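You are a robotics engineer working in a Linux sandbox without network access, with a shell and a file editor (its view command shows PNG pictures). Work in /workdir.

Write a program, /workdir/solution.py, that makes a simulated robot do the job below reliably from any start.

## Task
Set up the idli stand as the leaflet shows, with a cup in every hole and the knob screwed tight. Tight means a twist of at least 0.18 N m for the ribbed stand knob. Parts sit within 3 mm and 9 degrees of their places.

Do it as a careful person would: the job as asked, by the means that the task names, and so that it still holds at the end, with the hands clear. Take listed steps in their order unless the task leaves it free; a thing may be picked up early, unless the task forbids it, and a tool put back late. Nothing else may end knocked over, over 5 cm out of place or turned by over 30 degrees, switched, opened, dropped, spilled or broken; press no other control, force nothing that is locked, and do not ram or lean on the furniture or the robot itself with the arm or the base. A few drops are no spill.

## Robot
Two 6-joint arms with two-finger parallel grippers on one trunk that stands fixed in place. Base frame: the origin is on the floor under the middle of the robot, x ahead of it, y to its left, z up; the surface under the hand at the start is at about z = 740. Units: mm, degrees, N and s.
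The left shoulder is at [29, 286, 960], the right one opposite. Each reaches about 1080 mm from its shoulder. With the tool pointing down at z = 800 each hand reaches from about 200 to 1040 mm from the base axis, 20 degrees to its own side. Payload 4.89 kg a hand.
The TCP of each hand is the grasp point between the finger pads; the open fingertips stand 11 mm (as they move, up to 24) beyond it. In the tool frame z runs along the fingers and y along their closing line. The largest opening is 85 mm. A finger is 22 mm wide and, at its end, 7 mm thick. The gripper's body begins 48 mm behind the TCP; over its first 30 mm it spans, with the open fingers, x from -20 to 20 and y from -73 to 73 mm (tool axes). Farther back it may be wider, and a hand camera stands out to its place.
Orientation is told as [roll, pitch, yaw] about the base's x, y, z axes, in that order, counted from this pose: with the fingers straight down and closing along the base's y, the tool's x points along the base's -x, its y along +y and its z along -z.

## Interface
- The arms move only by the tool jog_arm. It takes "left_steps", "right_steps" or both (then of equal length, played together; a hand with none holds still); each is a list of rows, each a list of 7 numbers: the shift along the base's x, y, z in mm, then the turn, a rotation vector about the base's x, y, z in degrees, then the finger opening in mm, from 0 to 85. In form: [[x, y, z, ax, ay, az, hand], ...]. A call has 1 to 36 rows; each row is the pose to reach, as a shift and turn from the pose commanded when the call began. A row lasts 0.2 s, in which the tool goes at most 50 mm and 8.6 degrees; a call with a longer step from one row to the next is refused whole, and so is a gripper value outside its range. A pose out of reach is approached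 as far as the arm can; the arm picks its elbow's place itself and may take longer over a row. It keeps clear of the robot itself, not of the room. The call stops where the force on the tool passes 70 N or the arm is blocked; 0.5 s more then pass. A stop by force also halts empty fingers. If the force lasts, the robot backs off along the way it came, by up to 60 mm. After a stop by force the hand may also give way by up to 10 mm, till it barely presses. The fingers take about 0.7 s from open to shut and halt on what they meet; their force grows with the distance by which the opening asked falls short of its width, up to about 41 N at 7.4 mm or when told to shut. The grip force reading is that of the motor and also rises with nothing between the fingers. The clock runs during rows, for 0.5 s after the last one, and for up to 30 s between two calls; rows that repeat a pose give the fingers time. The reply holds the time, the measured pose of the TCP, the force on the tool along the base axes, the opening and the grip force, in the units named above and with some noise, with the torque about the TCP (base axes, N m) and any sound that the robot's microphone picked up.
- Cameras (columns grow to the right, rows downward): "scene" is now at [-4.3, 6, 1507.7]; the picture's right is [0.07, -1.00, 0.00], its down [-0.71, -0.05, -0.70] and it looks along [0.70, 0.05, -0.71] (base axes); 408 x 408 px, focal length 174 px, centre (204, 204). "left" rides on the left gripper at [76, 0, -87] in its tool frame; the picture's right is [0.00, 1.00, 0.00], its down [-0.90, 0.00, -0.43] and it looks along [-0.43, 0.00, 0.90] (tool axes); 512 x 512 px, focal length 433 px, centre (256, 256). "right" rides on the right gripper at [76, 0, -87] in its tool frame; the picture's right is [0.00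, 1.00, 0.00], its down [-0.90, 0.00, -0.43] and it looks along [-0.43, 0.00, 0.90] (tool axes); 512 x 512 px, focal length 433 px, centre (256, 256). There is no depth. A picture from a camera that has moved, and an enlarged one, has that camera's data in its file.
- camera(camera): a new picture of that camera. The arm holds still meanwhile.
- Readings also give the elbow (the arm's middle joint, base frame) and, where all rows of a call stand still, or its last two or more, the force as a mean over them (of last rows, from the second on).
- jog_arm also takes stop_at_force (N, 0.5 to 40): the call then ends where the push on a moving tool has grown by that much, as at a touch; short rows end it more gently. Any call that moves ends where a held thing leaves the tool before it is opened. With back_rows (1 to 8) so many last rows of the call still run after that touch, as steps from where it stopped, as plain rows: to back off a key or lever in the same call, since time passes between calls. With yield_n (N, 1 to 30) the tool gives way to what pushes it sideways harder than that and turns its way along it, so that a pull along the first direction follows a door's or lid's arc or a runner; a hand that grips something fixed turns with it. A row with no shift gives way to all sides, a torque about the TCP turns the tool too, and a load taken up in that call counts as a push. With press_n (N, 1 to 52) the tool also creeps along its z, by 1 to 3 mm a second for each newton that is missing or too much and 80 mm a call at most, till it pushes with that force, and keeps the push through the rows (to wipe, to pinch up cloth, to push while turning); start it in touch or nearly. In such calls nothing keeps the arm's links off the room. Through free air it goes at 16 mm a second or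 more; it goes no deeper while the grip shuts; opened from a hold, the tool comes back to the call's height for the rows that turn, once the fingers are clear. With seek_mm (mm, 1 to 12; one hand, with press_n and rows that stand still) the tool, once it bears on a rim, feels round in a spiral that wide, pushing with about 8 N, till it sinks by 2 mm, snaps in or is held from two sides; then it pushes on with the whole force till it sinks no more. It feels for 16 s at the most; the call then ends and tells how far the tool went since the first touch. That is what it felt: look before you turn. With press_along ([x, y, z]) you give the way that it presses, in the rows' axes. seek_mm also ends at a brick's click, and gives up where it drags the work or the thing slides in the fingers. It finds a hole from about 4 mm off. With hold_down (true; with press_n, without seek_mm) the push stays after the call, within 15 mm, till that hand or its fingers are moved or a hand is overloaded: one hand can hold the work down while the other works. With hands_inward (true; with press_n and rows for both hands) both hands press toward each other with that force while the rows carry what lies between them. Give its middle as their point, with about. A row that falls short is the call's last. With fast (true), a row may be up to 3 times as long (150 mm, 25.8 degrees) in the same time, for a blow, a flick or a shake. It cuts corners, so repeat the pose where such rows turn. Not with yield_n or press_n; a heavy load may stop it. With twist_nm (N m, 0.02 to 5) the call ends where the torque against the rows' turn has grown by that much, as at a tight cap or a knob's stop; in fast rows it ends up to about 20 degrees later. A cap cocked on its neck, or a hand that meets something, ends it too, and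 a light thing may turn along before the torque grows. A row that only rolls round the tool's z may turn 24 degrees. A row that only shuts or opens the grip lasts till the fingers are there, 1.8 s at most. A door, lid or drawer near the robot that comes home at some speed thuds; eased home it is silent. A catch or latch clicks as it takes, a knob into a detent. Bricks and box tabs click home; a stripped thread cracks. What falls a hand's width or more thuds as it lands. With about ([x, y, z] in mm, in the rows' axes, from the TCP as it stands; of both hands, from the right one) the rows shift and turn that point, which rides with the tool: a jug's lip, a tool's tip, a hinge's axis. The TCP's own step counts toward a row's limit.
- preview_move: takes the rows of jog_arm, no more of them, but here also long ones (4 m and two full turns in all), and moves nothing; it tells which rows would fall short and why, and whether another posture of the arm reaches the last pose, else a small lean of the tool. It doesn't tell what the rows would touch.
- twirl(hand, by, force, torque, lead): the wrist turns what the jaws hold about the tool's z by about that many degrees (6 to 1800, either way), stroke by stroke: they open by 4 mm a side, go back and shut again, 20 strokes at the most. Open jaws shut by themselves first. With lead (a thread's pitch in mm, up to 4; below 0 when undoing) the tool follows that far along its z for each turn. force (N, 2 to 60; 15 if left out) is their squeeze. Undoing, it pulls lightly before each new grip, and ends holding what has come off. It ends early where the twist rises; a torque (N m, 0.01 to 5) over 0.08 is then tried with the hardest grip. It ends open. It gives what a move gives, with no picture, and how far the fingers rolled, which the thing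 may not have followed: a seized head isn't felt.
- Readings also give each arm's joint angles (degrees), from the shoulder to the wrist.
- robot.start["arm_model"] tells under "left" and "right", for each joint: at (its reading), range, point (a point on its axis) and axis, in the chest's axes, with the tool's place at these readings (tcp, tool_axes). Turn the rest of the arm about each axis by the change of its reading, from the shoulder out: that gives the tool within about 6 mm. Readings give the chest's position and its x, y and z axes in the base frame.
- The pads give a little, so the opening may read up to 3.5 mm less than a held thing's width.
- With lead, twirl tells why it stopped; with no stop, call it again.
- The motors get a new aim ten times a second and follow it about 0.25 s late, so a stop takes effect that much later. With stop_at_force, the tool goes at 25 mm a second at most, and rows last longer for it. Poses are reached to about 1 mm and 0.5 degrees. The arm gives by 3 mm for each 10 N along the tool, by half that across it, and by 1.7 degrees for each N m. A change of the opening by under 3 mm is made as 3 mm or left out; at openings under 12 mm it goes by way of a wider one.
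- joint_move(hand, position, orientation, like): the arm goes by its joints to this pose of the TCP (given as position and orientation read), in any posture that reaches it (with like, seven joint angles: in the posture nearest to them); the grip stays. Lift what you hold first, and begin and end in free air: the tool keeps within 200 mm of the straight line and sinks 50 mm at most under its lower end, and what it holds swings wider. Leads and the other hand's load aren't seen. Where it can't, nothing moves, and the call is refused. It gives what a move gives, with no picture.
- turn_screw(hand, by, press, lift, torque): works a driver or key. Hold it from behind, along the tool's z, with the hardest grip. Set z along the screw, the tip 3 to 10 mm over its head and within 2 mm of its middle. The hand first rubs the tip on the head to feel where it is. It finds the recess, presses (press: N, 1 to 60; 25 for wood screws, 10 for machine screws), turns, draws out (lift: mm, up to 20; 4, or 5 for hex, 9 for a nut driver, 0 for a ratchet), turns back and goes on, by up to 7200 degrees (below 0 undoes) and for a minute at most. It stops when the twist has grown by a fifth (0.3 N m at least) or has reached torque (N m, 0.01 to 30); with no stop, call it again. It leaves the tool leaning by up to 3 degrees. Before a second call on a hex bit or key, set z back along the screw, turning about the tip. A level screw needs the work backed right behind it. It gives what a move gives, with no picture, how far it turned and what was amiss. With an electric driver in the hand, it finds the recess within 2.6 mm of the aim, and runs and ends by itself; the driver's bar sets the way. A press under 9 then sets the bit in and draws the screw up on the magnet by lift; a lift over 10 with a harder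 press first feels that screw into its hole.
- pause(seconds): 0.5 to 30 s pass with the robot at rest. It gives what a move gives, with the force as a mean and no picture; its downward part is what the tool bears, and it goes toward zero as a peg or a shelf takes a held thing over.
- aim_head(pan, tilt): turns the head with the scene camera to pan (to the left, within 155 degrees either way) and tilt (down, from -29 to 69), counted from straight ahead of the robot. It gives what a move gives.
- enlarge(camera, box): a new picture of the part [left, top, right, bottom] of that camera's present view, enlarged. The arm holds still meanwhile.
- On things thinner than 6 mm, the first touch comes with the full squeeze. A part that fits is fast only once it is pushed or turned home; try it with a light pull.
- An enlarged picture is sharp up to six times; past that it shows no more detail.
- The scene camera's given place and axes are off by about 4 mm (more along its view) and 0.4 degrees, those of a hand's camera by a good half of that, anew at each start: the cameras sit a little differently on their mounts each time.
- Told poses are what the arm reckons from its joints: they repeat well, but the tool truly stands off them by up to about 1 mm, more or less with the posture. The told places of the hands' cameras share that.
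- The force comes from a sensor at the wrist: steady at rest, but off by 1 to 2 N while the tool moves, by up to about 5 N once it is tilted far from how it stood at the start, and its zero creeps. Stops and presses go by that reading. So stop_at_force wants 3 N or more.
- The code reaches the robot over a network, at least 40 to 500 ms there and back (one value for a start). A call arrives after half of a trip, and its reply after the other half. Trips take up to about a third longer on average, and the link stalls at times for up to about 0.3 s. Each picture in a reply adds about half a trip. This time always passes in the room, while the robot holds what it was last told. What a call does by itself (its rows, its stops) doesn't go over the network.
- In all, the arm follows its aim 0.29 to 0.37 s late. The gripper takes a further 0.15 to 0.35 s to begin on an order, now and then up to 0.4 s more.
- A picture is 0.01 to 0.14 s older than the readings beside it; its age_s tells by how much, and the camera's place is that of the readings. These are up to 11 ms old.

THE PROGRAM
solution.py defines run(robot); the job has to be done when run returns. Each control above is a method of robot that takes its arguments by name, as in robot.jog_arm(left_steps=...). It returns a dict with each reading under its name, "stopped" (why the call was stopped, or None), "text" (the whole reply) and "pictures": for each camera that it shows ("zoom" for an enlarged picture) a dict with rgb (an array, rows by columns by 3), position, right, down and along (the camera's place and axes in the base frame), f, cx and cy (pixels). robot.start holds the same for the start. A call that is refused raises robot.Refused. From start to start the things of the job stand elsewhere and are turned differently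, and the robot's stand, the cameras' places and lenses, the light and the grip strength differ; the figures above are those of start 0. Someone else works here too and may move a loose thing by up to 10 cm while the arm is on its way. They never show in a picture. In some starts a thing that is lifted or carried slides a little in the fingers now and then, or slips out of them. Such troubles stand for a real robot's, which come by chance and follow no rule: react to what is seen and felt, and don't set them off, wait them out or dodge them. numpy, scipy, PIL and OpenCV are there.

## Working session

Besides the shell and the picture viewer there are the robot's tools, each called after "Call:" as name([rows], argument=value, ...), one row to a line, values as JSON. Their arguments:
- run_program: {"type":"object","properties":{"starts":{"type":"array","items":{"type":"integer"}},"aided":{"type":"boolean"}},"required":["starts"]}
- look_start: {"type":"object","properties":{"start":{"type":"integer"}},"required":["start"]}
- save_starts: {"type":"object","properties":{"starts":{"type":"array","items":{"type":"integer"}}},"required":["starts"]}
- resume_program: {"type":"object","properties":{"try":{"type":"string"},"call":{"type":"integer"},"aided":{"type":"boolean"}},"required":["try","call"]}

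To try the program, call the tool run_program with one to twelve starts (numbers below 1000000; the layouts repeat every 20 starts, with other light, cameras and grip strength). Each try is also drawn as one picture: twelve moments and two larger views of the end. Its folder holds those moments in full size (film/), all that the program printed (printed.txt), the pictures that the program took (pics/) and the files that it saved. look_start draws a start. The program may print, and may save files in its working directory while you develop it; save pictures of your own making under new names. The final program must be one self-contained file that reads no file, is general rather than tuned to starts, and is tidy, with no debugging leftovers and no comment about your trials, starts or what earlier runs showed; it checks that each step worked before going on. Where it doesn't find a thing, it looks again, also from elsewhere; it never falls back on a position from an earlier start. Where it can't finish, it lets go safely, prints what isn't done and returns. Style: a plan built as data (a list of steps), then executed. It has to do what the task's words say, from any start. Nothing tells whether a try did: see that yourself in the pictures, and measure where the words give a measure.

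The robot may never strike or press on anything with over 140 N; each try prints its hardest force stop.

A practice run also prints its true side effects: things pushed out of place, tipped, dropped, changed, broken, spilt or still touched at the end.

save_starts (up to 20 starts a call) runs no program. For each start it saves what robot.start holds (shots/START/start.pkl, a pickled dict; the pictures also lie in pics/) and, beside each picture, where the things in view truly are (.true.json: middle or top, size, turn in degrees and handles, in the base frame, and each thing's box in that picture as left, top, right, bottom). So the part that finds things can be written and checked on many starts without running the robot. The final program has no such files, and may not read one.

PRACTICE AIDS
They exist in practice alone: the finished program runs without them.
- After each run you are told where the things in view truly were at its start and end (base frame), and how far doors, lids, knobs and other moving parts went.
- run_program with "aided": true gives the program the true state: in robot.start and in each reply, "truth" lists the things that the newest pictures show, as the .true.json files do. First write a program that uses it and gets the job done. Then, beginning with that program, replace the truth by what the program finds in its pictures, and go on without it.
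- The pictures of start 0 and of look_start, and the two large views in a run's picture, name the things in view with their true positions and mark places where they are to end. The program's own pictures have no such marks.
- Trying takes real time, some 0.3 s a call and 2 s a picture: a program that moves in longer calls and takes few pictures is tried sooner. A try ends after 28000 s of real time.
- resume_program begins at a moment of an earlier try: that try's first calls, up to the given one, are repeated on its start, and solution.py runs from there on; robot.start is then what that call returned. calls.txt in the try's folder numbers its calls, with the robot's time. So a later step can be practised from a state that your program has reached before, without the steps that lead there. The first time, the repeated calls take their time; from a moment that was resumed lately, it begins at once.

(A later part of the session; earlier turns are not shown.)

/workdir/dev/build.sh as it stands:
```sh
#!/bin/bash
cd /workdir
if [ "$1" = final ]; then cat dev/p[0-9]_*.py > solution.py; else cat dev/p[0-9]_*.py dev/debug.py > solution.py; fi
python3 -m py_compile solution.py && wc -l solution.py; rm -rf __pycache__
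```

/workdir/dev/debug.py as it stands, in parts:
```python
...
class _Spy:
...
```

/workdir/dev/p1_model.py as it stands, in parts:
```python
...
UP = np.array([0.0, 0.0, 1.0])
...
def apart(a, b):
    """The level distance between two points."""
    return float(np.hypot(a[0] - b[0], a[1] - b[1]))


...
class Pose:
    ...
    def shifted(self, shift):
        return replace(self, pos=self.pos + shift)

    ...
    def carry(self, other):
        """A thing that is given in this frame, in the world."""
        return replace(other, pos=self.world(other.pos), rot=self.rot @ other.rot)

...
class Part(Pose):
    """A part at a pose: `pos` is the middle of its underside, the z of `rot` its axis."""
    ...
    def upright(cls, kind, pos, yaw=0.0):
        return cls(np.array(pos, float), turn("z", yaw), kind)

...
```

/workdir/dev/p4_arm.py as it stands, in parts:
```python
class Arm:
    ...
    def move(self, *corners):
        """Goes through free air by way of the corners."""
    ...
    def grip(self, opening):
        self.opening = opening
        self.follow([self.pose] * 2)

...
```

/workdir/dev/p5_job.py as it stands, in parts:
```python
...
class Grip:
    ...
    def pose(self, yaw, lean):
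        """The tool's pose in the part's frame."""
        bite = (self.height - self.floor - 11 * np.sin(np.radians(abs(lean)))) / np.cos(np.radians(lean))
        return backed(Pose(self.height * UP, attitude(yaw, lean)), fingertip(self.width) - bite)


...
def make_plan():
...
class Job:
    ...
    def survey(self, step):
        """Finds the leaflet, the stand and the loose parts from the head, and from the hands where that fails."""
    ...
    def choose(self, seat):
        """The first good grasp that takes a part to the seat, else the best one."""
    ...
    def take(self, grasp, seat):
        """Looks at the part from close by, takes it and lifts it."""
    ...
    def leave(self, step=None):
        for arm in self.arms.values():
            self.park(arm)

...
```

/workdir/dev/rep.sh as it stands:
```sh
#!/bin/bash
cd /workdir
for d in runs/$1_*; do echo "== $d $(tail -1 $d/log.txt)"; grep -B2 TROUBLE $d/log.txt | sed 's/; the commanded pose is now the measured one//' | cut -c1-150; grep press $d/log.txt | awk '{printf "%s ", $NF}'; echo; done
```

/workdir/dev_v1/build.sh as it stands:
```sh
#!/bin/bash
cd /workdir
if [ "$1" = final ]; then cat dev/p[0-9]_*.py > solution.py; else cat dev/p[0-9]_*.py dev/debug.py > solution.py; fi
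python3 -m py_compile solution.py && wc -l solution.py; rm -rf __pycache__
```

Call:
run_program(starts=[40,41,42,43,45,46,47,50,51,55,57,58])

```text
start 40: the program ran to its end; ended at 1626 s after 582 calls; force stops 0; side effects: none; picture: runs/018_start40/film.png
truly, at the start (base frame, mm): idli stand foot middle [735.0, 50.0, 821.0], turned -12.0 degrees; four-hole steamer plate middle [618.0, 440.0, 755.0], turned -90.0 degrees; idli cup middle [577.0, -111.0, 757.0], turned -86.0 degrees; idli cup middle [583.0, -197.0, 757.0], turned -86.0 degrees; idli cup middle [589.0, -282.0, 757.0], turned -86.0 degrees; idli cup middle [594.0, -368.0, 757.0], turned -86.0 degrees; black spacer middle [755.0, 437.0, 756.0], turned -113.0 degrees; four-hole steamer plate middle [618.0, 256.0, 755.0], turned -90.0 degrees; idli cup middle [663.0, -105.0, 757.0], turned -86.0 degrees; idli cup middle [669.0, -191.0, 757.0], turned -86.0 degrees; idli cup middle [863.0, -192.0, 753.0], turned -153.0 degrees; idli cup middle [680.0, -363.0, 757.0], turned -86.0 degrees; black spacer middle [956.0, 305.0, 752.0], turned 63.0 degrees; four-hole steamer plate middle [802.0, 256.0, 755.0], turned -90.0 degrees; idli cup middle [855.0, -82.0, 753.0], turned 56.0 degrees; idli cup middle [679.0, -287.0, 757.0], turned 43.0 degrees
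truly, at the end (base frame, mm): idli stand foot middle [736.0, 50.0, 821.0], turned -13.0 degrees; four-hole steamer plate middle [736.0, 51.0, 787.0], turned -102.0 degrees; idli cup middle [762.0, 12.0, 874.0], turned -158.0 degrees; idli cup middle [711.0, 89.0, 874.0], turned 31.0 degrees; black spacer middle [736.0, 49.0, 764.0], turned -146.0 degrees; four-hole steamer plate middle [736.0, 51.0, 833.0], turned -103.0 degrees; idli cup middle [697.0, 25.0, 874.0], turned 122.0 degrees; idli cup middle [775.0, 76.0, 874.0], turned -69.0 degrees; idli cup middle [696.0, 25.0, 782.0], turned -9.0 degrees; black spacer middle [736.0, 51.0, 856.0], turned 93.0 degrees; four-hole steamer plate middle [736.0, 51.0, 879.0], turned -101.0 degrees; idli cup middle [696.0, 26.0, 828.0], turned 82.0 degrees; idli cup middle [710.0, 90.0, 828.0], turned 35.0 degrees; ribbed stand knob middle [736.0, 50.0, 906.0], turned 22.0 degrees
slide plate 3 down the rod: the plate has slipped out of the left hand
slide plate 3 down the rod: the plate has slipped out of the left hand
The knob holds a twist of 0.31 N m.
The idli stand is set up.

start 41: the program ran to its end; ended at 1299 s after 526 calls; force stops 0; side effects: none; picture: runs/018_start41/film.png
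truly, at the start (base frame, mm): idli stand foot middle [700.0, 60.0, 821.0], turned 39.0 degrees; four-hole steamer plate middle [621.0, 435.0, 755.0], turned -90.0 degrees; idli cup middle [597.0, -96.0, 757.0], turned -91.0 degrees; idli cup middle [595.0, -182.0, 757.0], turned -91.0 degrees; idli cup middle [594.0, -268.0, 757.0], turned -91.0 degrees; idli cup middle [593.0, -354.0, 757.0], turned -91.0 degrees; black spacer middle [769.0, 366.0, 756.0], turned 66.0 degrees; four-hole steamer plate middle [621.0, 251.0, 755.0], turned -90.0 degrees; idli cup middle [683.0, -97.0, 757.0], turned -91.0 degrees; idli cup middle [697.0, -173.0, 757.0], turned -171.0 degrees; idli cup middle [696.0, -266.0, 757.0], turned 83.0 degrees; idli cup middle [679.0, -355.0, 757.0], turned -91.0 degrees; four-hole steamer plate middle [805.0, 251.0, 755.0], turned -90.0 degrees; idli cup middle [769.0, -98.0, 757.0], turned -91.0 degrees; idli cup middle [857.0, -159.0, 753.0], turned 139.0 degrees; idli cup middle [878.0, -260.0, 753.0], turned 146.0 degrees
truly, at the end (base frame, mm): idli stand foot middle [700.0, 60.0, 821.0], turned 39.0 degrees; four-hole steamer plate middle [700.0, 61.0, 787.0], turned -142.0 degrees; idli cup middle [695.0, 15.0, 874.0], turned -23.0 degrees; idli cup middle [654.0, 67.0, 874.0], turned 77.0 degrees; black spacer middle [700.0, 60.0, 810.0], turned 35.0 degrees; four-hole steamer plate middle [700.0, 61.0, 833.0], turned -142.0 degrees; idli cup middle [707.0, 107.0, 874.0], turned -23.0 degrees; idli cup middle [746.0, 55.0, 874.0], turned 157.0 degrees; idli cup middle [707.0, 107.0, 828.0], turned 160.0 degrees; idli cup middle [654.0, 66.0, 782.0], turned -91.0 degrees; four-hole steamer plate middle [700.0, 61.0, 879.0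], turned -142.0 degrees; idli cup middle [654.0, 67.0, 828.0], turned -53.0 degrees; ribbed stand knob middle [700.0, 60.0, 906.0], turned -48.0 degrees
The knob holds a twist of 0.30 N m.
The idli stand is set up.

start 42: the program ran to its end; ended at 1385 s after 548 calls; force stops 0; side effects: none; picture: runs/018_start42/film.png
truly, at the start (base frame, mm): idli stand foot middle [697.0, 223.0, 821.0], turned -83.0 degrees; black spacer middle [786.0, 617.0, 756.0], turned -86.0 degrees; four-hole steamer plate middle [621.0, 585.0, 755.0], turned -90.0 degrees; idli cup middle [593.0, 56.0, 757.0], turned -86.0 degrees; idli cup middle [599.0, -29.0, 757.0], turned -86.0 degrees; idli cup middle [605.0, -115.0, 757.0], turned -86.0 degrees; idli cup middle [610.0, -201.0, 757.0], turned -86.0 degrees; black spacer middle [921.0, 511.0, 752.0], turned -151.0 degrees; four-hole steamer plate middle [621.0, 401.0, 755.0], turned -90.0 degrees; idli cup middle [679.0, 62.0, 757.0], turned -86.0 degrees; idli cup middle [720.0, -31.0, 757.0], turned -28.0 degrees; idli cup middle [690.0, -110.0, 757.0], turned -86.0 degrees; idli cup middle [696.0, -195.0, 757.0], turned -86.0 degrees; black spacer middle [836.0, 591.0, 756.0], turned -55.0 degrees; four-hole steamer plate middle [812.0, 392.0, 755.0], turned -6.0 degrees; idli cup middle [759.0, 77.0, 757.0], turned -53.0 degrees
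truly, at the end (base frame, mm): idli stand foot middle [697.0, 223.0, 821.0], turned -84.0 degrees; black spacer middle [697.0, 223.0, 764.0], turned -122.0 degrees; four-hole steamer plate middle [697.0, 223.0, 833.0], turned -84.0 degrees; idli cup middle [727.0, 259.0, 874.0], turned -62.0 degrees; black spacer middle [697.0, 223.0, 856.0], turned -145.0 degrees; four-hole steamer plate middle [697.0, 223.0, 787.0], turned -84.0 degrees; idli cup middle [668.0, 187.0, 874.0], turned 8.0 degrees; idli cup middle [662.0, 252.0, 874.0], turned -89.0 degrees; idli cup middle [668.0, 186.0, 828.0], turned -41.0 degrees; black spacer middle [698.0, 222.0, 810.0], turned -80.0 degrees; four-hole steamer plate middle [697.0, 223.0, 879.0], turned 6.0 degrees; idli cup middle [733.0, 193.0, 874.0], turned -68.0 degrees; idli cup middle [661.0, 252.0, 782.0], turned 156.0 degrees; idli cup middle [661.0, 253.0, 828.0], turned -81.0 degrees; idli cup middle [669.0, 187.0, 782.0], turned -41.0 degrees; ribbed stand knob middle [697.0, 223.0, 906.0], turned 146.0 degrees
slide plate 2 down the rod: the plate is not where it was seen
The knob holds a twist of 0.33 N m.
The idli stand is set up.

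start 43: the program ran to its end; ended at 1325 s after 520 calls; force stops 0; side effects: none; picture: runs/018_start43/film.png
truly, at the start (base frame, mm): idli stand foot middle [828.0, 52.0, 821.0], turned -107.0 degrees; black spacer middle [808.0, 468.0, 756.0], turned -90.0 degrees; four-hole steamer plate middle [671.0, 435.0, 755.0], turned -90.0 degrees; idli cup middle [663.0, -100.0, 757.0], turned -92.0 degrees; idli cup middle [661.0, -186.0, 757.0], turned -92.0 degrees; idli cup middle [659.0, -272.0, 757.0], turned -92.0 degrees; idli cup middle [656.0, -358.0, 757.0], turned -92.0 degrees; black spacer middle [832.0, 424.0, 756.0], turned -172.0 degrees; four-hole steamer plate middle [671.0, 251.0, 755.0], turned -90.0 degrees; idli cup middle [749.0, -102.0, 757.0], turned -92.0 degrees; idli cup middle [848.0, -192.0, 757.0], turned -153.0 degrees; idli cup middle [745.0, -274.0, 757.0], turned -92.0 degrees; idli cup middle [742.0, -360.0, 757.0], turned -92.0 degrees; black spacer middle [878.0, 374.0, 756.0], turned 37.0 degrees; four-hole steamer plate middle [855.0, 251.0, 755.0], turned -90.0 degrees; idli cup middle [835.0, -104.0, 757.0], turned -92.0 degrees
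truly, at the end (base frame, mm): idli stand foot middle [828.0, 52.0, 821.0], turned -107.0 degrees; black spacer middle [828.0, 52.0, 764.0], turned -97.0 degrees; four-hole steamer plate middle [828.0, 52.0, 787.0], turned -108.0 degrees; idli cup middle [849.0, 11.0, 874.0], turned -112.0 degrees; idli cup middle [787.0, 31.0, 828.0], turned -47.0 degrees; black spacer middle [828.0, 52.0, 810.0], turned 154.0 degrees; four-hole steamer plate middle [828.0, 52.0, 833.0], turned -108.0 degrees; idli cup middle [807.0, 94.0, 828.0], turned -175.0 degrees; idli cup middle [870.0, 73.0, 874.0], turned -101.0 degrees; black spacer middle [828.0, 52.0, 856.0], turned 8.0 degrees; four-hole steamer plate middle [828.0, 52.0, 879.0], turned -109.0 degrees; idli cup middle [807.0, 93.0, 874.0], turned -109.0 degrees; idli cup middle [787.0, 30.0, 782.0], turned 119.0 degrees; idli cup middle [787.0, 32.0, 874.0], turned -157.0 degrees; ribbed stand knob middle [828.0, 52.0, 906.0], turned -148.0 degrees
The knob holds a twist of 0.31 N m.
The idli stand is set up.

start 45: the program ran to its end; ended at 1277 s after 518 calls; force stops 0; side effects: none; picture: runs/018_start45/film.png
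truly, at the start (base frame, mm): idli stand foot middle [623.0, 102.0, 821.0], turned -13.0 degrees; black spacer middle [878.0, 472.0, 752.0], turned -120.0 degrees; four-hole steamer plate middle [500.0, 486.0, 755.0], turned -90.0 degrees; idli cup middle [478.0, -40.0, 757.0], turned -90.0 degrees; idli cup middle [478.0, -126.0, 757.0], turned -90.0 degrees; idli cup middle [477.0, -212.0, 757.0], turned -90.0 degrees; idli cup middle [477.0, -298.0, 757.0], turned -90.0 degrees; black spacer middle [838.0, 410.0, 752.0], turned -64.0 degrees; four-hole steamer plate middle [498.0, 302.0, 755.0], turned -90.0 degrees; idli cup middle [564.0, -40.0, 757.0], turned -90.0 degrees; idli cup middle [780.0, -232.0, 753.0], turned 13.0 degrees; idli cup middle [557.0, -106.0, 757.0], turned 0.0 degrees; idli cup middle [563.0, -298.0, 757.0], turned -90.0 degrees; black spacer middle [679.0, 428.0, 756.0], turned -77.0 degrees; four-hole steamer plate middle [682.0, 300.0, 755.0], turned -90.0 degrees; idli cup middle [756.0, -39.0, 753.0], turned 93.0 degrees
truly, at the end (base frame, mm): idli stand foot middle [622.0, 104.0, 821.0], turned -14.0 degrees; black spacer middle [622.0, 104.0, 856.0], turned -143.0 degrees; four-hole steamer plate middle [622.0, 104.0, 787.0], turned 166.0 degrees; idli cup middle [647.0, 65.0, 874.0], turned -175.0 degrees; idli cup middle [598.0, 143.0, 874.0], turned 16.0 degrees; idli cup middle [582.0, 80.0, 828.0], turned -55.0 degrees; black spacer middle [622.0, 104.0, 810.0], turned -92.0 degrees; four-hole steamer plate middle [622.0, 104.0, 833.0], turned -105.0 degrees; idli cup middle [583.0, 80.0, 874.0], turned -74.0 degrees; idli cup middle [662.0, 129.0, 874.0], turned -3.0 degrees; idli cup middle [581.0, 80.0, 782.0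], turned -54.0 degrees; black spacer middle [622.0, 104.0, 764.0], turned -103.0 degrees; four-hole steamer plate middle [622.0, 104.0, 879.0], turned -104.0 degrees; idli cup middle [598.0, 144.0, 828.0], turned 70.0 degrees; ribbed stand knob middle [622.0, 104.0, 906.0], turned 156.0 degrees; tier tray middle [591.0, 393.0, 747.0], turned -90.0 degrees
The knob holds a twist of 0.30 N m.
The idli stand is set up.

start 46: the program ran to its end; ended at 1480 s after 527 calls; force stops 0; side effects: none; picture: runs/018_start46/film.png
truly, at the start (base frame, mm): idli stand foot middle [804.0, 172.0, 821.0], turned 76.0 degrees; black spacer middle [928.0, 491.0, 756.0], turned -159.0 degrees; four-hole steamer plate middle [671.0, 535.0, 755.0], turned -90.0 degrees; idli cup middle [642.0, 27.0, 757.0], turned -94.0 degrees; idli cup middle [635.0, -59.0, 757.0], turned -94.0 degrees; idli cup middle [628.0, -145.0, 757.0], turned -94.0 degrees; idli cup middle [622.0, -230.0, 757.0], turned -94.0 degrees; black spacer middle [810.0, 531.0, 756.0], turned -168.0 degrees; four-hole steamer plate middle [671.0, 351.0, 755.0], turned -90.0 degrees; idli cup middle [727.0, 20.0, 757.0], turned -94.0 degrees; idli cup middle [800.0, -71.0, 757.0], turned -19.0 degrees; idli cup middle [965.0, -186.0, 753.0], turned -20.0 degrees; idli cup middle [708.0, -237.0, 757.0], turned -94.0 degrees; black spacer middle [1013.0, 561.0, 752.0], turned -14.0 degrees; four-hole steamer plate middle [855.0, 351.0, 755.0], turned -90.0 degrees; idli cup middle [813.0, 14.0, 757.0], turned -94.0 degrees
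truly, at the end (base frame, mm): idli stand foot middle [804.0, 172.0, 821.0], turned 76.0 degrees; black spacer middle [804.0, 172.0, 810.0], turned 179.0 degrees; four-hole steamer plate middle [804.0, 172.0, 833.0], turned -104.0 degrees; idli cup middle [763.0, 150.0, 874.0], turned -77.0 degrees; black spacer middle [804.0, 172.0, 764.0], turned 169.0 degrees; four-hole steamer plate middle [804.0, 173.0, 787.0], turned -103.0 degrees; idli cup middle [843.0, 196.0, 874.0], turned -13.0 degrees; idli cup middle [764.0, 148.0, 828.0], turned -96.0 degrees; black spacer middle [803.0, 173.0, 856.0], turned -38.0 degrees; four-hole steamer plate middle [803.0, 173.0, 879.0], turned -105.0 degrees; idli cup middle [827.0, 133.0, 874.0], turned -131.0 degrees; idli cup middle [780.0, 213.0, 828.0], turned -83.0 degrees; idli cup middle [779.0, 213.0, 874.0], turned 86.0 degrees; idli cup middle [763.0, 148.0, 782.0], turned -63.0 degrees; ribbed stand knob middle [804.0, 172.0, 906.0], turned -54.0 degrees
The knob holds a twist of 0.30 N m.
The idli stand is set up.

start 47: the program ran to its end; ended at 1363 s after 522 calls; force stops 0; side effects: none; picture: runs/018_start47/film.png
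truly, at the start (base frame, mm): idli stand foot middle [768.0, 55.0, 821.0], turned -87.0 degrees; black spacer middle [1004.0, 362.0, 752.0], turned 93.0 degrees; four-hole steamer plate middle [671.0, 435.0, 755.0], turned -90.0 degrees; idli cup middle [651.0, -102.0, 757.0], turned -92.0 degrees; idli cup middle [648.0, -188.0, 757.0], turned -92.0 degrees; idli cup middle [646.0, -274.0, 757.0], turned -92.0 degrees; idli cup middle [644.0, -360.0, 757.0], turned -92.0 degrees; black spacer middle [928.0, 437.0, 756.0], turned 92.0 degrees; four-hole steamer plate middle [671.0, 251.0, 755.0], turned -90.0 degrees; idli cup middle [737.0, -105.0, 757.0], turned -92.0 degrees; idli cup middle [734.0, -191.0, 757.0], turned -92.0 degrees; idli cup middle [903.0, -175.0, 753.0], turned 153.0 degrees; idli cup middle [730.0, -363.0, 757.0], turned -92.0 degrees; black spacer middle [846.0, 392.0, 756.0], turned -14.0 degrees; four-hole steamer plate middle [855.0, 251.0, 755.0], turned -90.0 degrees; idli cup middle [823.0, -107.0, 757.0], turned -92.0 degrees
truly, at the end (base frame, mm): idli stand foot middle [768.0, 55.0, 821.0], turned -87.0 degrees; black spacer middle [768.0, 56.0, 856.0], turned 75.0 degrees; four-hole steamer plate middle [768.0, 56.0, 787.0], turned -87.0 degrees; idli cup middle [803.0, 24.0, 874.0], turned -140.0 degrees; idli cup middle [735.0, 87.0, 874.0], turned 51.0 degrees; idli cup middle [734.0, 88.0, 828.0], turned -68.0 degrees; black spacer middle [768.0, 56.0, 810.0], turned 63.0 degrees; four-hole steamer plate middle [768.0, 56.0, 833.0], turned -87.0 degrees; idli cup middle [737.0, 21.0, 874.0], turned 151.0 degrees; idli cup middle [800.0, 90.0, 874.0], turned -69.0 degrees; idli cup middle [736.0, 21.0, 782.0],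 turned -38.0 degrees; black spacer middle [769.0, 56.0, 764.0], turned -52.0 degrees; four-hole steamer plate middle [769.0, 55.0, 879.0], turned -87.0 degrees; idli cup middle [737.0, 21.0, 828.0], turned 114.0 degrees; idli cup middle [733.0, 88.0, 782.0], turned -100.0 degrees; ribbed stand knob middle [768.0, 55.0, 906.0], turned -15.0 degrees
The knob holds a twist of 0.30 N m.
The idli stand is set up.

start 50: the program ran to its end; ended at 1323 s after 530 calls; force stops 0; side effects: none; picture: runs/018_start50/film.png
truly, at the start (base frame, mm): idli stand foot middle [751.0, 108.0, 821.0], turned -172.0 degrees; four-hole steamer plate middle [621.0, 485.0, 755.0], turned -90.0 degrees; idli cup middle [602.0, -48.0, 757.0], turned -90.0 degrees; idli cup middle [602.0, -134.0, 757.0], turned -90.0 degrees; idli cup middle [602.0, -220.0, 757.0], turned -90.0 degrees; idli cup middle [602.0, -306.0, 757.0], turned -90.0 degrees; four-hole steamer plate middle [621.0, 301.0, 755.0], turned -90.0 degrees; idli cup middle [688.0, -48.0, 757.0], turned -90.0 degrees; idli cup middle [688.0, -134.0, 757.0], turned -90.0 degrees; idli cup middle [747.0, -214.0, 757.0], turned 132.0 degrees; idli cup middle [688.0, -306.0, 757.0], turned -90.0 degrees; black spacer middle [970.0, 395.0, 752.0], turned 148.0 degrees; four-hole steamer plate middle [805.0, 301.0, 755.0], turned -90.0 degrees; idli cup middle [773.0, -27.0, 757.0], turned 168.0 degrees; idli cup middle [767.0, -117.0, 757.0], turned 20.0 degrees; idli cup middle [857.0, -84.0, 753.0], turned 136.0 degrees
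truly, at the end (base frame, mm): idli stand foot middle [752.0, 107.0, 821.0], turned -172.0 degrees; four-hole steamer plate middle [751.0, 107.0, 787.0], turned -82.0 degrees; idli cup middle [724.0, 69.0, 874.0], turned -42.0 degrees; four-hole steamer plate middle [752.0, 107.0, 833.0], turned -82.0 degrees; idli cup middle [789.0, 79.0, 874.0], turned -132.0 degrees; idli cup middle [723.0, 69.0, 828.0], turned 170.0 degrees; idli cup middle [724.0, 70.0, 782.0], turned -33.0 degrees; black spacer middle [752.0, 107.0, 856.0], turned 165.0 degrees; four-hole steamer plate middle [752.0, 107.0, 879.0], turned -82.0 degrees; idli cup middle [714.0, 134.0, 874.0], turned 144.0 degrees; idli cup middle [779.0, 144.0, 874.0], turned 49.0 degrees; idli cup middle [714.0, 135.0, 828.0], turned 144.0 degrees; idli cup middle [713.0, 135.0, 782.0], turned 126.0 degrees; ribbed stand knob middle [752.0, 107.0, 906.0], turned -6.0 degrees
The knob holds a twist of 0.30 N m.
The idli stand is set up.

start 51: the program ran to its end; ended at 1353 s after 554 calls; force stops 0; side effects: none; picture: runs/018_start51/film.png
truly, at the start (base frame, mm): idli stand foot middle [667.0, 200.0, 821.0], turned -91.0 degrees; black spacer middle [703.0, 619.0, 756.0], turned -93.0 degrees; four-hole steamer plate middle [564.0, 594.0, 755.0], turned -93.0 degrees; idli cup middle [535.0, 63.0, 757.0], turned -93.0 degrees; idli cup middle [530.0, -22.0, 757.0], turned -93.0 degrees; idli cup middle [525.0, -108.0, 757.0], turned -93.0 degrees; idli cup middle [519.0, -194.0, 757.0], turned -93.0 degrees; black spacer middle [718.0, 526.0, 756.0], turned -175.0 degrees; four-hole steamer plate middle [554.0, 411.0, 755.0], turned -93.0 degrees; idli cup middle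 [621.0, 58.0, 757.0], turned -93.0 degrees; idli cup middle [616.0, -28.0, 757.0], turned -93.0 degrees; idli cup middle [861.0, -139.0, 753.0], turned -104.0 degrees; idli cup middle [605.0, -199.0, 757.0], turned -93.0 degrees; black spacer middle [880.0, 560.0, 752.0], turned 127.0 degrees; four-hole steamer plate middle [737.0, 400.0, 755.0], turned -93.0 degrees; idli cup middle [805.0, 74.0, 753.0], turned 12.0 degrees
truly, at the end (base frame, mm): idli stand foot middle [667.0, 201.0, 821.0], turned -91.0 degrees; black spacer middle [668.0, 200.0, 810.0], turned -135.0 degrees; four-hole steamer plate middle [668.0, 201.0, 833.0], turned -92.0 degrees; idli cup middle [634.0, 169.0, 874.0], turned -75.0 degrees; black spacer middle [668.0, 200.0, 764.0], turned 154.0 degrees; four-hole steamer plate middle [668.0, 200.0, 787.0], turned 178.0 degrees; idli cup middle [700.0, 167.0, 874.0], turned -166.0 degrees; idli cup middle [637.0, 235.0, 874.0], turned 25.0 degrees; idli cup middle [636.0, 234.0, 782.0], turned -111.0 degrees; idli cup middle [636.0, 235.0, 828.0], turned -145.0 degrees; black spacer middle [668.0, 201.0, 856.0], turned 93.0 degrees; four-hole steamer plate middle [668.0, 201.0, 879.0], turned -92.0 degrees; idli cup middle [634.0, 169.0, 828.0], turned 21.0 degrees; idli cup middle [702.0, 233.0, 874.0], turned -165.0 degrees; idli cup middle [633.0, 168.0, 782.0], turned -65.0 degrees; ribbed stand knob middle [667.0, 201.0, 906.0], turned 118.0 degrees
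set cup 1 into plate 1: the fingers did not close on the cup
The knob holds a twist of 0.29 N m.
The idli stand is set up.

start 55: the program ran to its end; ended at 1353 s after 547 calls; force stops 0; side effects: none; picture: runs/018_start55/film.png
truly, at the start (base frame, mm): idli stand foot middle [834.0, 95.0, 821.0], turned 165.0 degrees; black spacer middle [1023.0, 430.0, 752.0], turned -74.0 degrees; four-hole steamer plate middle [660.0, 487.0, 755.0], turned -92.0 degrees; idli cup middle [652.0, -48.0, 757.0], turned -90.0 degrees; idli cup middle [652.0, -134.0, 757.0], turned -90.0 degrees; idli cup middle [652.0, -220.0, 757.0], turned -90.0 degrees; idli cup middle [652.0, -306.0, 757.0], turned -90.0 degrees; black spacer middle [995.0, 339.0, 752.0], turned 119.0 degrees; four-hole steamer plate middle [653.0, 303.0, 755.0], turned -92.0 degrees; idli cup middle [738.0, -48.0, 757.0], turned -90.0 degrees; idli cup middle [738.0, -134.0, 757.0], turned -90.0 degrees; idli cup middle [817.0, -148.0, 757.0], turned 77.0 degrees; idli cup middle [738.0, -306.0, 757.0], turned -90.0 degrees; four-hole steamer plate middle [837.0, 296.0, 755.0], turned -92.0 degrees; idli cup middle [824.0, -48.0, 757.0], turned -90.0 degrees; idli cup middle [931.0, -194.0, 753.0], turned 7.0 degrees
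truly, at the end (base frame, mm): idli stand foot middle [834.0, 95.0, 821.0], turned 164.0 degrees; black spacer middle [835.0, 94.0, 856.0], turned -110.0 degrees; four-hole steamer plate middle [834.0, 95.0, 787.0], turned -106.0 degrees; idli cup middle [812.0, 135.0, 874.0], turned -97.0 degrees; black spacer middle [835.0, 95.0, 810.0], turned 122.0 degrees; four-hole steamer plate middle [835.0, 94.0, 833.0], turned -106.0 degrees; idli cup middle [857.0, 54.0, 874.0], turned -116.0 degrees; idli cup middle [876.0, 116.0, 874.0], turned 90.0 degrees; idli cup middle [794.0, 72.0, 828.0], turned -56.0 degrees; four-hole steamer plate middle [835.0, 95.0, 879.0], turned -107.0 degrees; idli cup middle [794.0, 73.0, 874.0], turned -87.0 degrees; idli cup middle [794.0, 73.0, 782.0], turned 21.0 degrees; idli cup middle [811.0, 135.0, 828.0], turned -136.0 degrees; ribbed stand knob middle [834.0, 95.0, 906.0], turned -46.0 degrees
slide plate 3 down the rod: the plate is not where it was seen
The knob holds a twist of 0.34 N m.
The idli stand is set up.

start 57: the program ran to its end; ended at 1518 s after 552 calls; force stops 0; side effects: none; picture: runs/018_start57/film.png
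truly, at the start (base frame, mm): idli stand foot middle [718.0, 58.0, 821.0], turned -7.0 degrees; four-hole steamer plate middle [621.0, 435.0, 755.0], turned -90.0 degrees; idli cup middle [601.0, -99.0, 757.0], turned -90.0 degrees; idli cup middle [601.0, -185.0, 757.0], turned -90.0 degrees; idli cup middle [601.0, -271.0, 757.0], turned -90.0 degrees; idli cup middle [601.0, -357.0, 757.0], turned -90.0 degrees; four-hole steamer plate middle [621.0, 251.0, 755.0], turned -90.0 degrees; idli cup middle [687.0, -99.0, 757.0], turned -90.0 degrees; idli cup middle [865.0, -287.0, 753.0], turned 138.0 degrees; idli cup middle [687.0, -271.0, 757.0], turned -90.0 degrees; idli cup middle [687.0, -357.0, 757.0], turned -90.0 degrees; four-hole steamer plate middle [805.0, 251.0, 755.0], turned -90.0 degrees; idli cup middle [794.0, -106.0, 757.0], turned -139.0 degrees; idli cup middle [686.0, -196.0, 757.0], turned 123.0 degrees; idli cup middle [773.0, -271.0, 757.0], turned -90.0 degrees; idli cup middle [773.0, -357.0, 757.0], turned -90.0 degrees
truly, at the end (base frame, mm): idli stand foot middle [719.0, 59.0, 821.0], turned -8.0 degrees; four-hole steamer plate middle [718.0, 59.0, 787.0], turned -97.0 degrees; idli cup middle [747.0, 22.0, 874.0], turned -157.0 degrees; idli cup middle [681.0, 32.0, 874.0], turned 132.0 degrees; idli cup middle [755.0, 87.0, 874.0], turned -68.0 degrees; four-hole steamer plate middle [719.0, 59.0, 833.0], turned -98.0 degrees; idli cup middle [691.0, 97.0, 874.0], turned 22.0 degrees; idli cup middle [690.0, 97.0, 828.0], turned -120.0 degrees; idli cup middle [681.0, 30.0, 782.0], turned -36.0 degrees; four-hole steamer plate middle [718.0, 59.0, 879.0], turned -98.0 degrees; idli cup middle [681.0, 31.0, 828.0], turned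 -106.0 degrees; idli cup middle [690.0, 96.0, 782.0], turned -126.0 degrees; ribbed stand knob middle [719.0, 59.0, 906.0], turned 84.0 degrees
set cup 3 into plate 2: the cup has slipped out of the right hand
The knob holds a twist of 0.30 N m.
The idli stand is set up.

start 58: the program ran to its end; ended at 1308 s after 525 calls; force stops 0; side effects: none; picture: runs/018_start58/film.png
truly, at the start (base frame, mm): idli stand foot middle [674.0, 106.0, 821.0], turned -154.0 degrees; black spacer middle [925.0, 374.0, 752.0], turned 43.0 degrees; four-hole steamer plate middle [571.0, 485.0, 755.0], turned -90.0 degrees; idli cup middle [552.0, -48.0, 757.0], turned -90.0 degrees; idli cup middle [552.0, -134.0, 757.0], turned -90.0 degrees; idli cup middle [552.0, -220.0, 757.0], turned -90.0 degrees; idli cup middle [552.0, -306.0, 757.0], turned -90.0 degrees; black spacer middle [797.0, 413.0, 756.0], turned 4.0 degrees; four-hole steamer plate middle [571.0, 301.0, 755.0], turned -90.0 degrees; idli cup middle [638.0, -48.0, 757.0], turned -90.0 degrees; idli cup middle [690.0, -143.0, 757.0], turned 36.0 degrees; idli cup middle [638.0, -220.0, 757.0], turned -90.0 degrees; idli cup middle [638.0, -306.0, 757.0], turned -90.0 degrees; black spacer middle [722.0, 407.0, 756.0], turned -124.0 degrees; four-hole steamer plate middle [755.0, 301.0, 755.0], turned -90.0 degrees; idli cup middle [728.0, -32.0, 757.0], turned -104.0 degrees
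truly, at the end (base frame, mm): idli stand foot middle [674.0, 106.0, 821.0], turned -155.0 degrees; black spacer middle [674.0, 106.0, 856.0], turned 58.0 degrees; four-hole steamer plate middle [674.0, 107.0, 787.0], turned -155.0 degrees; idli cup middle [718.0, 91.0, 874.0], turned -125.0 degrees; idli cup middle [659.0, 63.0, 874.0], turned 152.0 degrees; idli cup middle [690.0, 150.0, 874.0], turned -45.0 degrees; idli cup middle [691.0, 150.0, 828.0], turned -25.0 degrees; black spacer middle [675.0, 107.0, 810.0], turned -22.0 degrees; four-hole steamer plate middle [674.0, 107.0, 833.0], turned -65.0 degrees; idli cup middle [631.0, 122.0, 874.0], turned 55.0 degrees; idli cup middle [657.0, 62.0, 828.0], turned 90.0 degrees; idli cup middle [630.0, 123.0, 828.0], turned -65.0 degrees; idli cup middle [658.0, 62.0, 782.0], turned -15.0 degrees; black spacer middle [675.0, 106.0, 764.0], turned -149.0 degrees; four-hole steamer plate middle [674.0, 106.0, 879.0], turned -65.0 degrees; idli cup middle [630.0, 122.0, 782.0], turned 44.0 degrees
The knob holds a twist of 0.35 N m.
The idli stand is set up.
```

```bash
cd /workdir; dev/rep.sh 018; grep -A28 "TROUBLE the cup has slipped" runs/018_start57/log.txt | cut -c1-210; grep -E "TROUBLE the plate has slipped" -A7 runs/018_start40/log.txt | cut -c1-200
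```

```text
== runs/018_start40 [582 t1626] END real 2244 cpu 230
[368 t890]   locate plate [800.1 257.1 743.5] y-0.1 tilt0.0 s0.65  moved [ 2.6  2.4 -0.5]
[372 t900]    > stopped in row 2 (left hand): the held thing left the tool [791.6, 257.5, 815.0] F [0.5, -1.5, 0.4] M [0.21, 0.11, 0.14] w 0.0
[372 t900] TROUBLE the plate has slipped out of the left hand
--
[398 t980]   locate plate [799.7 258.3 743.6] y-0.3 tilt0.0 s0.64  moved [ 2.6  2.5 -0.4]
[402 t989]    > stopped in row 2 (left hand): the held thing left the tool [790.8, 258.7, 815.5] F [0.5, -1.4, 0.1] M [0.21, 0.09, 0.13] w 0.0
[402 t989] TROUBLE the plate has slipped out of the left hand
0.01] 0.25] 0.27] 0.27] 0.32] 0.36] 
== runs/018_start41 [526 t1299] END real 1968 cpu 170
-0.02] 0.2] 0.23] 0.23] 0.32] 0.28] 0.3] 0.29] 0.31] 0.28] 0.16] 0.27] 0.31] 0.3] 
== runs/018_start42 [548 t1385] END real 2177 cpu 254
[223 t461]  take left plate [622.8 583.  744. ] score 16.6 lean 37 yaw 20
[226 t468]   locate plate [628.8 590.8 743.5] y-1.1 tilt0.0 s0.20  moved [ 6.   7.8 -0.5]
[226 t468] TROUBLE the plate is not where it was seen
0.02] 0.22] 0.25] 0.26] 0.31] 0.34] 
== runs/018_start43 [520 t1325] END real 2064 cpu 205
-0.01] 0.22] 0.23] 0.2] 0.25] 0.31] 0.34] 
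== runs/018_start45 [518 t1276] END real 2006 cpu 193
0.05] 0.27] 0.24] 0.33] 0.34] 0.38] 
== runs/018_start46 [527 t1480] END real 2172 cpu 211
0.03] 0.25] 0.26] 0.28] 0.32] 0.37] 
== runs/018_start47 [522 t1363] END real 2087 cpu 220
0.02] 0.25] 0.28] 0.32] 0.35] 
== runs/018_start50 [530 t1324] END real 2103 cpu 238
-0.02] 0.19] 0.22] 0.24] 0.26] 0.31] 0.28] 
== runs/018_start51 [554 t1353] END real 2099 cpu 209
[95 t186]  take right cup [ 820.5 -220.2  740. ] score 14.3 lean 28 yaw -0
[99 t199]   locate cup [ 820.8 -220.9  740.1] y0.0 tilt0.0 s0.54  moved [ 0.3 -0.7  0.1]
[104 t209] TROUBLE the fingers did not close on the cup
0.03] 0.27] 0.3] 0.3] 0.31] 0.27] 0.3] 0.24] 0.29] 0.32] 0.26] 0.34] 0.3] 0.21] 
== runs/018_start55 [547 t1353] END real 2126 cpu 244
[371 t780]   locate plate [806.9 310.  743.7] y-2.0 tilt0.0 s0.64  moved [-31.1  13.8  -0.3]
[374 t784]   locate plate [817.2 335.8 743.7] y-2.2 tilt0.0 s0.21  moved [10.3 25.8 -0. ]
[374 t784] TROUBLE the plate is not where it was seen
0.02] 0.24] 0.29] 0.25] 0.34] 0.37] 
== runs/018_start57 [552 t1518] END real 2219 cpu 194
[285 t670]   locate cup [ 793.2 -105.1  743.8] y0.0 tilt0.0 s0.49  moved [-2.7 -1.9 -0.2]
[289 t680]    > stopped in row 2 (right hand): the held thing left the tool [793.9, -105.3, 816.2] F [0.9, -0.1, -0.5] M [0.07, 0.12, 0.0] w 40.1
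[289 t680] TROUBLE the cup has slipped out of the right hand
-0.02] 0.18] 0.2] 0.23] 0.24] 0.28] 0.23] 0.17] 0.21] 0.19] 0.26] 0.29] 0.27] 
== runs/018_start58 [525 t1308] END real 1992 cpu 193
0.01] 0.26] 0.26] 0.29] 0.3] 0.36] 0.38] 
[289 t680] TROUBLE the cup has slipped out of the right hand
[297 t692]   find_stand foot [717.9  60.6 740. ] y-6.6 tilt0.0 s0.41 
[297 t692]   detect p(803,254)0.62 c(603,-182)0.60 c(688,-193)0.58 c(688,-96)0.53 c(602,-97)0.52 c(794,-99)0.52 c(603,-269)0.50 s(917,469)0.57 k(948,358)0.53
[301 t712]   fit_stand foot [717.9  59.  739.7] y-6.3 tilt0.0 s0.44  moved [-0.1 -1.6]
[301 t712]   inspect True cup [755.1  87.5 814.2] y-6.8 tilt0.5 s0.43  off [ 0.3 -0.5 -0.5]
[301 t712]   inspect True cup [689.3  95.8 813.8] y-6.8 tilt0.6 s0.47  off [ 0.5 -0.  -0.9]
[301 t712]   inspect False cup [671.4  36.1 808.6] y-6.7 tilt4.0 s0.20  off [-9.1  5.4 -6.1]
[301 t712]   inspect False cup [736.2  29.2 805.3] y-6.8 tilt10.4 s0.38  off [-8.4  7.  -9.6]
[301 t712]  take right cup [793.9 -98.6 744. ] score 14.8 lean 0 yaw 10
[307 t747]   locate cup [ 791.2 -100.6  743.7] y0.0 tilt0.0 s0.50  moved [-2.7 -1.9 -0.3]
[314 t763]   measure_held cup [681.1  31.4 848.5] y33.5 tilt0.4 s0.38  slid [ 0.7  0.3 -6. ] spun -0.0 w51.3
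[315 t763]   fit_stand foot [717.7  58.8 739.3] y-6.4 tilt0.0 s0.39  moved [-0.1 -0.2]
[320 t779]    > stopped in row 8 (right hand): touch [681.3, 28.8, 850.6] F [-0.3, -0.3, 1.4] M [0.07, -0.05, 0.0] w 51.3
[320 t779]   lower over seat [ 0.7 -0.7 -2.4]
[323 t782]   inspect True cup [681.6  30.3 814.3] y33.1 tilt0.2 s0.37  off [ 0.9  0.5 -0. ]
[323 t782] STEP set cup 4 into plate 2 cpu 103
[323 t782]  take right cup [ 688.1 -193.3  744. ] score 14.3 lean 0 yaw 10
[326 t791]   locate cup [ 685.2 -195.1  743.8] y0.0 tilt0.0 s0.49  moved [-2.9 -1.8 -0.2]
[333 t806]   measure_held cup [746.8  21.6 854.5] y-57.0 tilt0.6 s0.50  slid [ 0.8  0.4 -0.4] spun 0.0 w52.0
[334 t806]   fit_stand foot [717.9  58.6 739.6] y-6.2 tilt0.0 s0.38  moved [ 0.2 -0.2]
[339 t821]    > stopped in row 7 (right hand): touch [748.1, 22.4, 846.5] F [-0.3, 0.1, 0.8] M [0.02, -0.07, 0.02] w 52.0
[339 t821]   lower over seat [ 1.6  0.4 -0.7]
[342 t824]   inspect True cup [747.2  22.3 814.1] y-56.6 tilt0.2 s0.43  off [ 0.1  0.5 -0.5]
[342 t824] STEP check the cups of plate 2 cpu 110
[347 t842]   fit_stand foot [717.9  59.3 739.6] y-5.8 tilt0.0 s0.44  moved [-0.1  0.7]
[347 t842]   inspect True cup [754.8  88.5 814.2] y-6.2 tilt0.1 s0.46  off [ 0.3 -0.2 -0.3]
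[347 t842]   inspect True cup [688.8  96.  813.9] y-6.2 tilt0.1 s0.46  off [ 0.4  0.  -0.7]
[347 t842]   inspect True cup [681.7  29.7 814. ] y-6.2 tilt0.0 s0.45  off [ 0.5 -0.2 -0.6]
[347 t842]   inspect True cup [747.6  22.8 814.7] y-6.2 tilt0.1 s0.48  off [0.3 0.2 0.1]
[372 t900] TROUBLE the plate has slipped out of the left hand
[380 t911]   find_stand foot [732.4  50.7 740. ] y-12.3 tilt0.0 s0.38 
[380 t911]   detect p(797,256)0.64 c(668,-188)0.59 c(662,-104)0.56 c(577,-110)0.53 c(583,-195)0.52 k(934,373)0.45
[384 t932]   fit_stand foot [733.9  51.3 740.3] y-12.2 tilt0.0 s0.41  moved [1.5 0.5]
[384 t932]   inspect False plate [719.9  55.2 856.9] y-6.4 tilt3.1 s0.17  off [-13.4   4.  -11.4]
[394 t966]   sight_rod foot [734.5  51.  739.7] y-12.2 tilt0.0 s0.51  moved [ 0.6 -0.3]
[394 t966]  take left plate [797.1 255.8 744. ] score 17.0 lean 37 yaw -0
[398 t980]   locate plate [799.7 258.3 743.6] y-0.3 tilt0.0 s0.64  moved [ 2.6  2.5 -0.4]
--
[402 t989] TROUBLE the plate has slipped out of the left hand
[410 t1000]   find_stand foot [732.4  50.8 740. ] y-12.2 tilt0.0 s0.38 
[410 t1000]   detect p(798,257)0.64 c(668,-188)0.59 c(662,-104)0.56 c(577,-110)0.54 c(583,-195)0.52 k(934,373)0.46
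[414 t1020]   fit_stand foot [734.   51.4 740.1] y-12.1 tilt0.0 s0.41  moved [1.6 0.7]
[414 t1020]   inspect False plate [723.4  58.2 857.9] y-6.3 tilt9.1 s0.16  off [-11.6   5.3 -10.4]
[424 t1053]   sight_rod foot [734.7  50.8 739.8] y-12.1 tilt0.0 s0.51  moved [ 0.7 -0.6]
[424 t1053]  take left plate [798.  257.4 744. ] score 13.3 lean 37 yaw -40
[427 t1061]   locate plate [800.1 259.9 744. ] y-0.4 tilt0.0 s0.68  moved [ 2.2  2.5 -0. ]
```

```bash
cd /workdir; cat > solution.py <<'EOF'
def run(robot):
    s = robot.start
    print("gripped", s["left_position"], s["left_width"], s["left_grip_force"], s["left_force"], s["left_moment"])
    robot.camera(camera="left")
    for i in range(8):
        r = robot.jog_arm(left_steps=[[0, 0, 5, 0, 0, 0, 0]] * 2)
        print(r["left_position"], r["left_width"], r["left_grip_force"], r["left_force"], r["left_moment"], r["stopped"])
        robot.camera(camera="left")
        if r["stopped"]:
            break
EOF
```

```text
(no output)
```

Call:
resume_program(try="016_start30", call=78)

```text
start 30: the program ran to its end; ended at 170 s after 9 calls; force stops 0; side effects: none; picture: runs/019_start30/film.png
truly, at the start (base frame, mm): idli stand foot middle [751.0, 108.0, 821.0], turned -172.0 degrees; four-hole steamer plate middle [621.0, 485.0, 755.0], turned -90.0 degrees; idli cup middle [602.0, -48.0, 757.0], turned -90.0 degrees; idli cup middle [602.0, -134.0, 757.0], turned -90.0 degrees; idli cup middle [602.0, -220.0, 757.0], turned -90.0 degrees; idli cup middle [602.0, -306.0, 757.0], turned -90.0 degrees; four-hole steamer plate middle [621.0, 301.0, 755.0], turned -90.0 degrees; idli cup middle [688.0, -48.0, 757.0], turned -90.0 degrees; idli cup middle [688.0, -134.0, 757.0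], turned -90.0 degrees; idli cup middle [747.0, -214.0, 757.0], turned 132.0 degrees; idli cup middle [688.0, -306.0, 757.0], turned -90.0 degrees; black spacer middle [970.0, 395.0, 752.0], turned 148.0 degrees; four-hole steamer plate middle [805.0, 301.0, 755.0], turned -90.0 degrees; idli cup middle [773.0, -27.0, 757.0], turned 168.0 degrees; idli cup middle [767.0, -117.0, 757.0], turned 20.0 degrees; idli cup middle [857.0, -84.0, 753.0], turned 136.0 degrees
truly, at the end (base frame, mm): idli stand foot middle [749.0, 108.0, 821.0], turned -172.0 degrees; four-hole steamer plate middle [622.0, 485.0, 755.0], turned -92.0 degrees; idli cup middle [602.0, -48.0, 757.0], turned -90.0 degrees; idli cup middle [602.0, -134.0, 757.0], turned -90.0 degrees; idli cup middle [602.0, -220.0, 757.0], turned -90.0 degrees; idli cup middle [602.0, -306.0, 757.0], turned -90.0 degrees; black spacer middle [871.0, 440.0, 756.0], turned -83.0 degrees; four-hole steamer plate middle [621.0, 301.0, 755.0], turned -90.0 degrees; idli cup middle [688.0, -48.0, 757.0], turned -90.0 degrees; idli cup middle [688.0, -134.0, 757.0], turned -90.0 degrees; idli cup middle [747.0, -214.0, 757.0], turned 132.0 degrees; idli cup middle [688.0, -306.0, 757.0], turned -90.0 degrees; black spacer middle [970.0, 395.0, 752.0], turned 148.0 degrees; four-hole steamer plate middle [805.0, 301.0, 755.0], turned -90.0 degrees; idli cup middle [773.0, -27.0, 757.0], turned 168.0 degrees; idli cup middle [767.0, -117.0, 757.0], turned 20.0 degrees
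gripped [610.6, 481.7, 774.6] 21.7 44.1 [1.9, 0.4, -0.3] [-0.11, 0.14, 0.02]
[610.7, 481.9, 779.2] 21.7 43.7 [1.6, -0.3, -1.8] [0.04, 0.12, 0.06] None
[610.9, 482.0, 785.1] 22.0 0.1 [2.0, 0.5, -0.7] [-0.04, 0.15, 0.0] None
[611.1, 481.3, 789.5] 21.7 43.5 [2.1, 0.8, -1.9] [-0.07, 0.17, -0.01] None
[611.2, 481.4, 794.7] 0.0 23.7 [1.6, 1.1, -0.5] [-0.1, 0.11, -0.05] stopped in row 2 (left hand): the held thing left the tool; the commanded pose is now the measured one
```

```bash
cd /workdir; dev/build.sh; cat >> solution.py <<'EOF'
def run(robot):
    robot = _Spy(robot); plan = make_plan(); job = Job(robot, plan); job.survey(plan[0])
    rng = np.random.default_rng(int(job.stand.pos[0] * 10))
    done = []
    for kind in ("spacer", "spacer", "spacer", "knob", "cup", "cup", "cup", "cup", "cup", "cup"):
        try:
            seat = job.stand.carry(Part.upright(kind, (0, 0, 12) if kind != "cup" else (0, -47, 40)))
            g = job.choose(seat); arm = g.arm; job.take(g, seat); h = rng.choice([0, 60, 130])
            if h: arm.move(arm.pose.shifted(h * UP))
            at = arm.pose.carry(arm.held).pos; arm.held = None
            arm.grip(arm.width + 4); arm.grip(60.0); job.loose.append(Part.upright("plate", [*at[:2], 744])); job.loose.pop()
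            robot.camera(camera=arm.hand)
            T = [t for t in _S["truth"] if kind in t["name"]]
            t = min(T, key=lambda t: apart(t["centre"], at)) if T else None
            print(kind, "from", 40 + h, "lean", round(180 - arm.pose.tilt), t and (round(apart(t["centre"], at)), t["centre"][2], t["tilt"]))
        except Trouble as e: print(kind, e)
    job.leave()
EOF
```

```text
1642 solution.py
```

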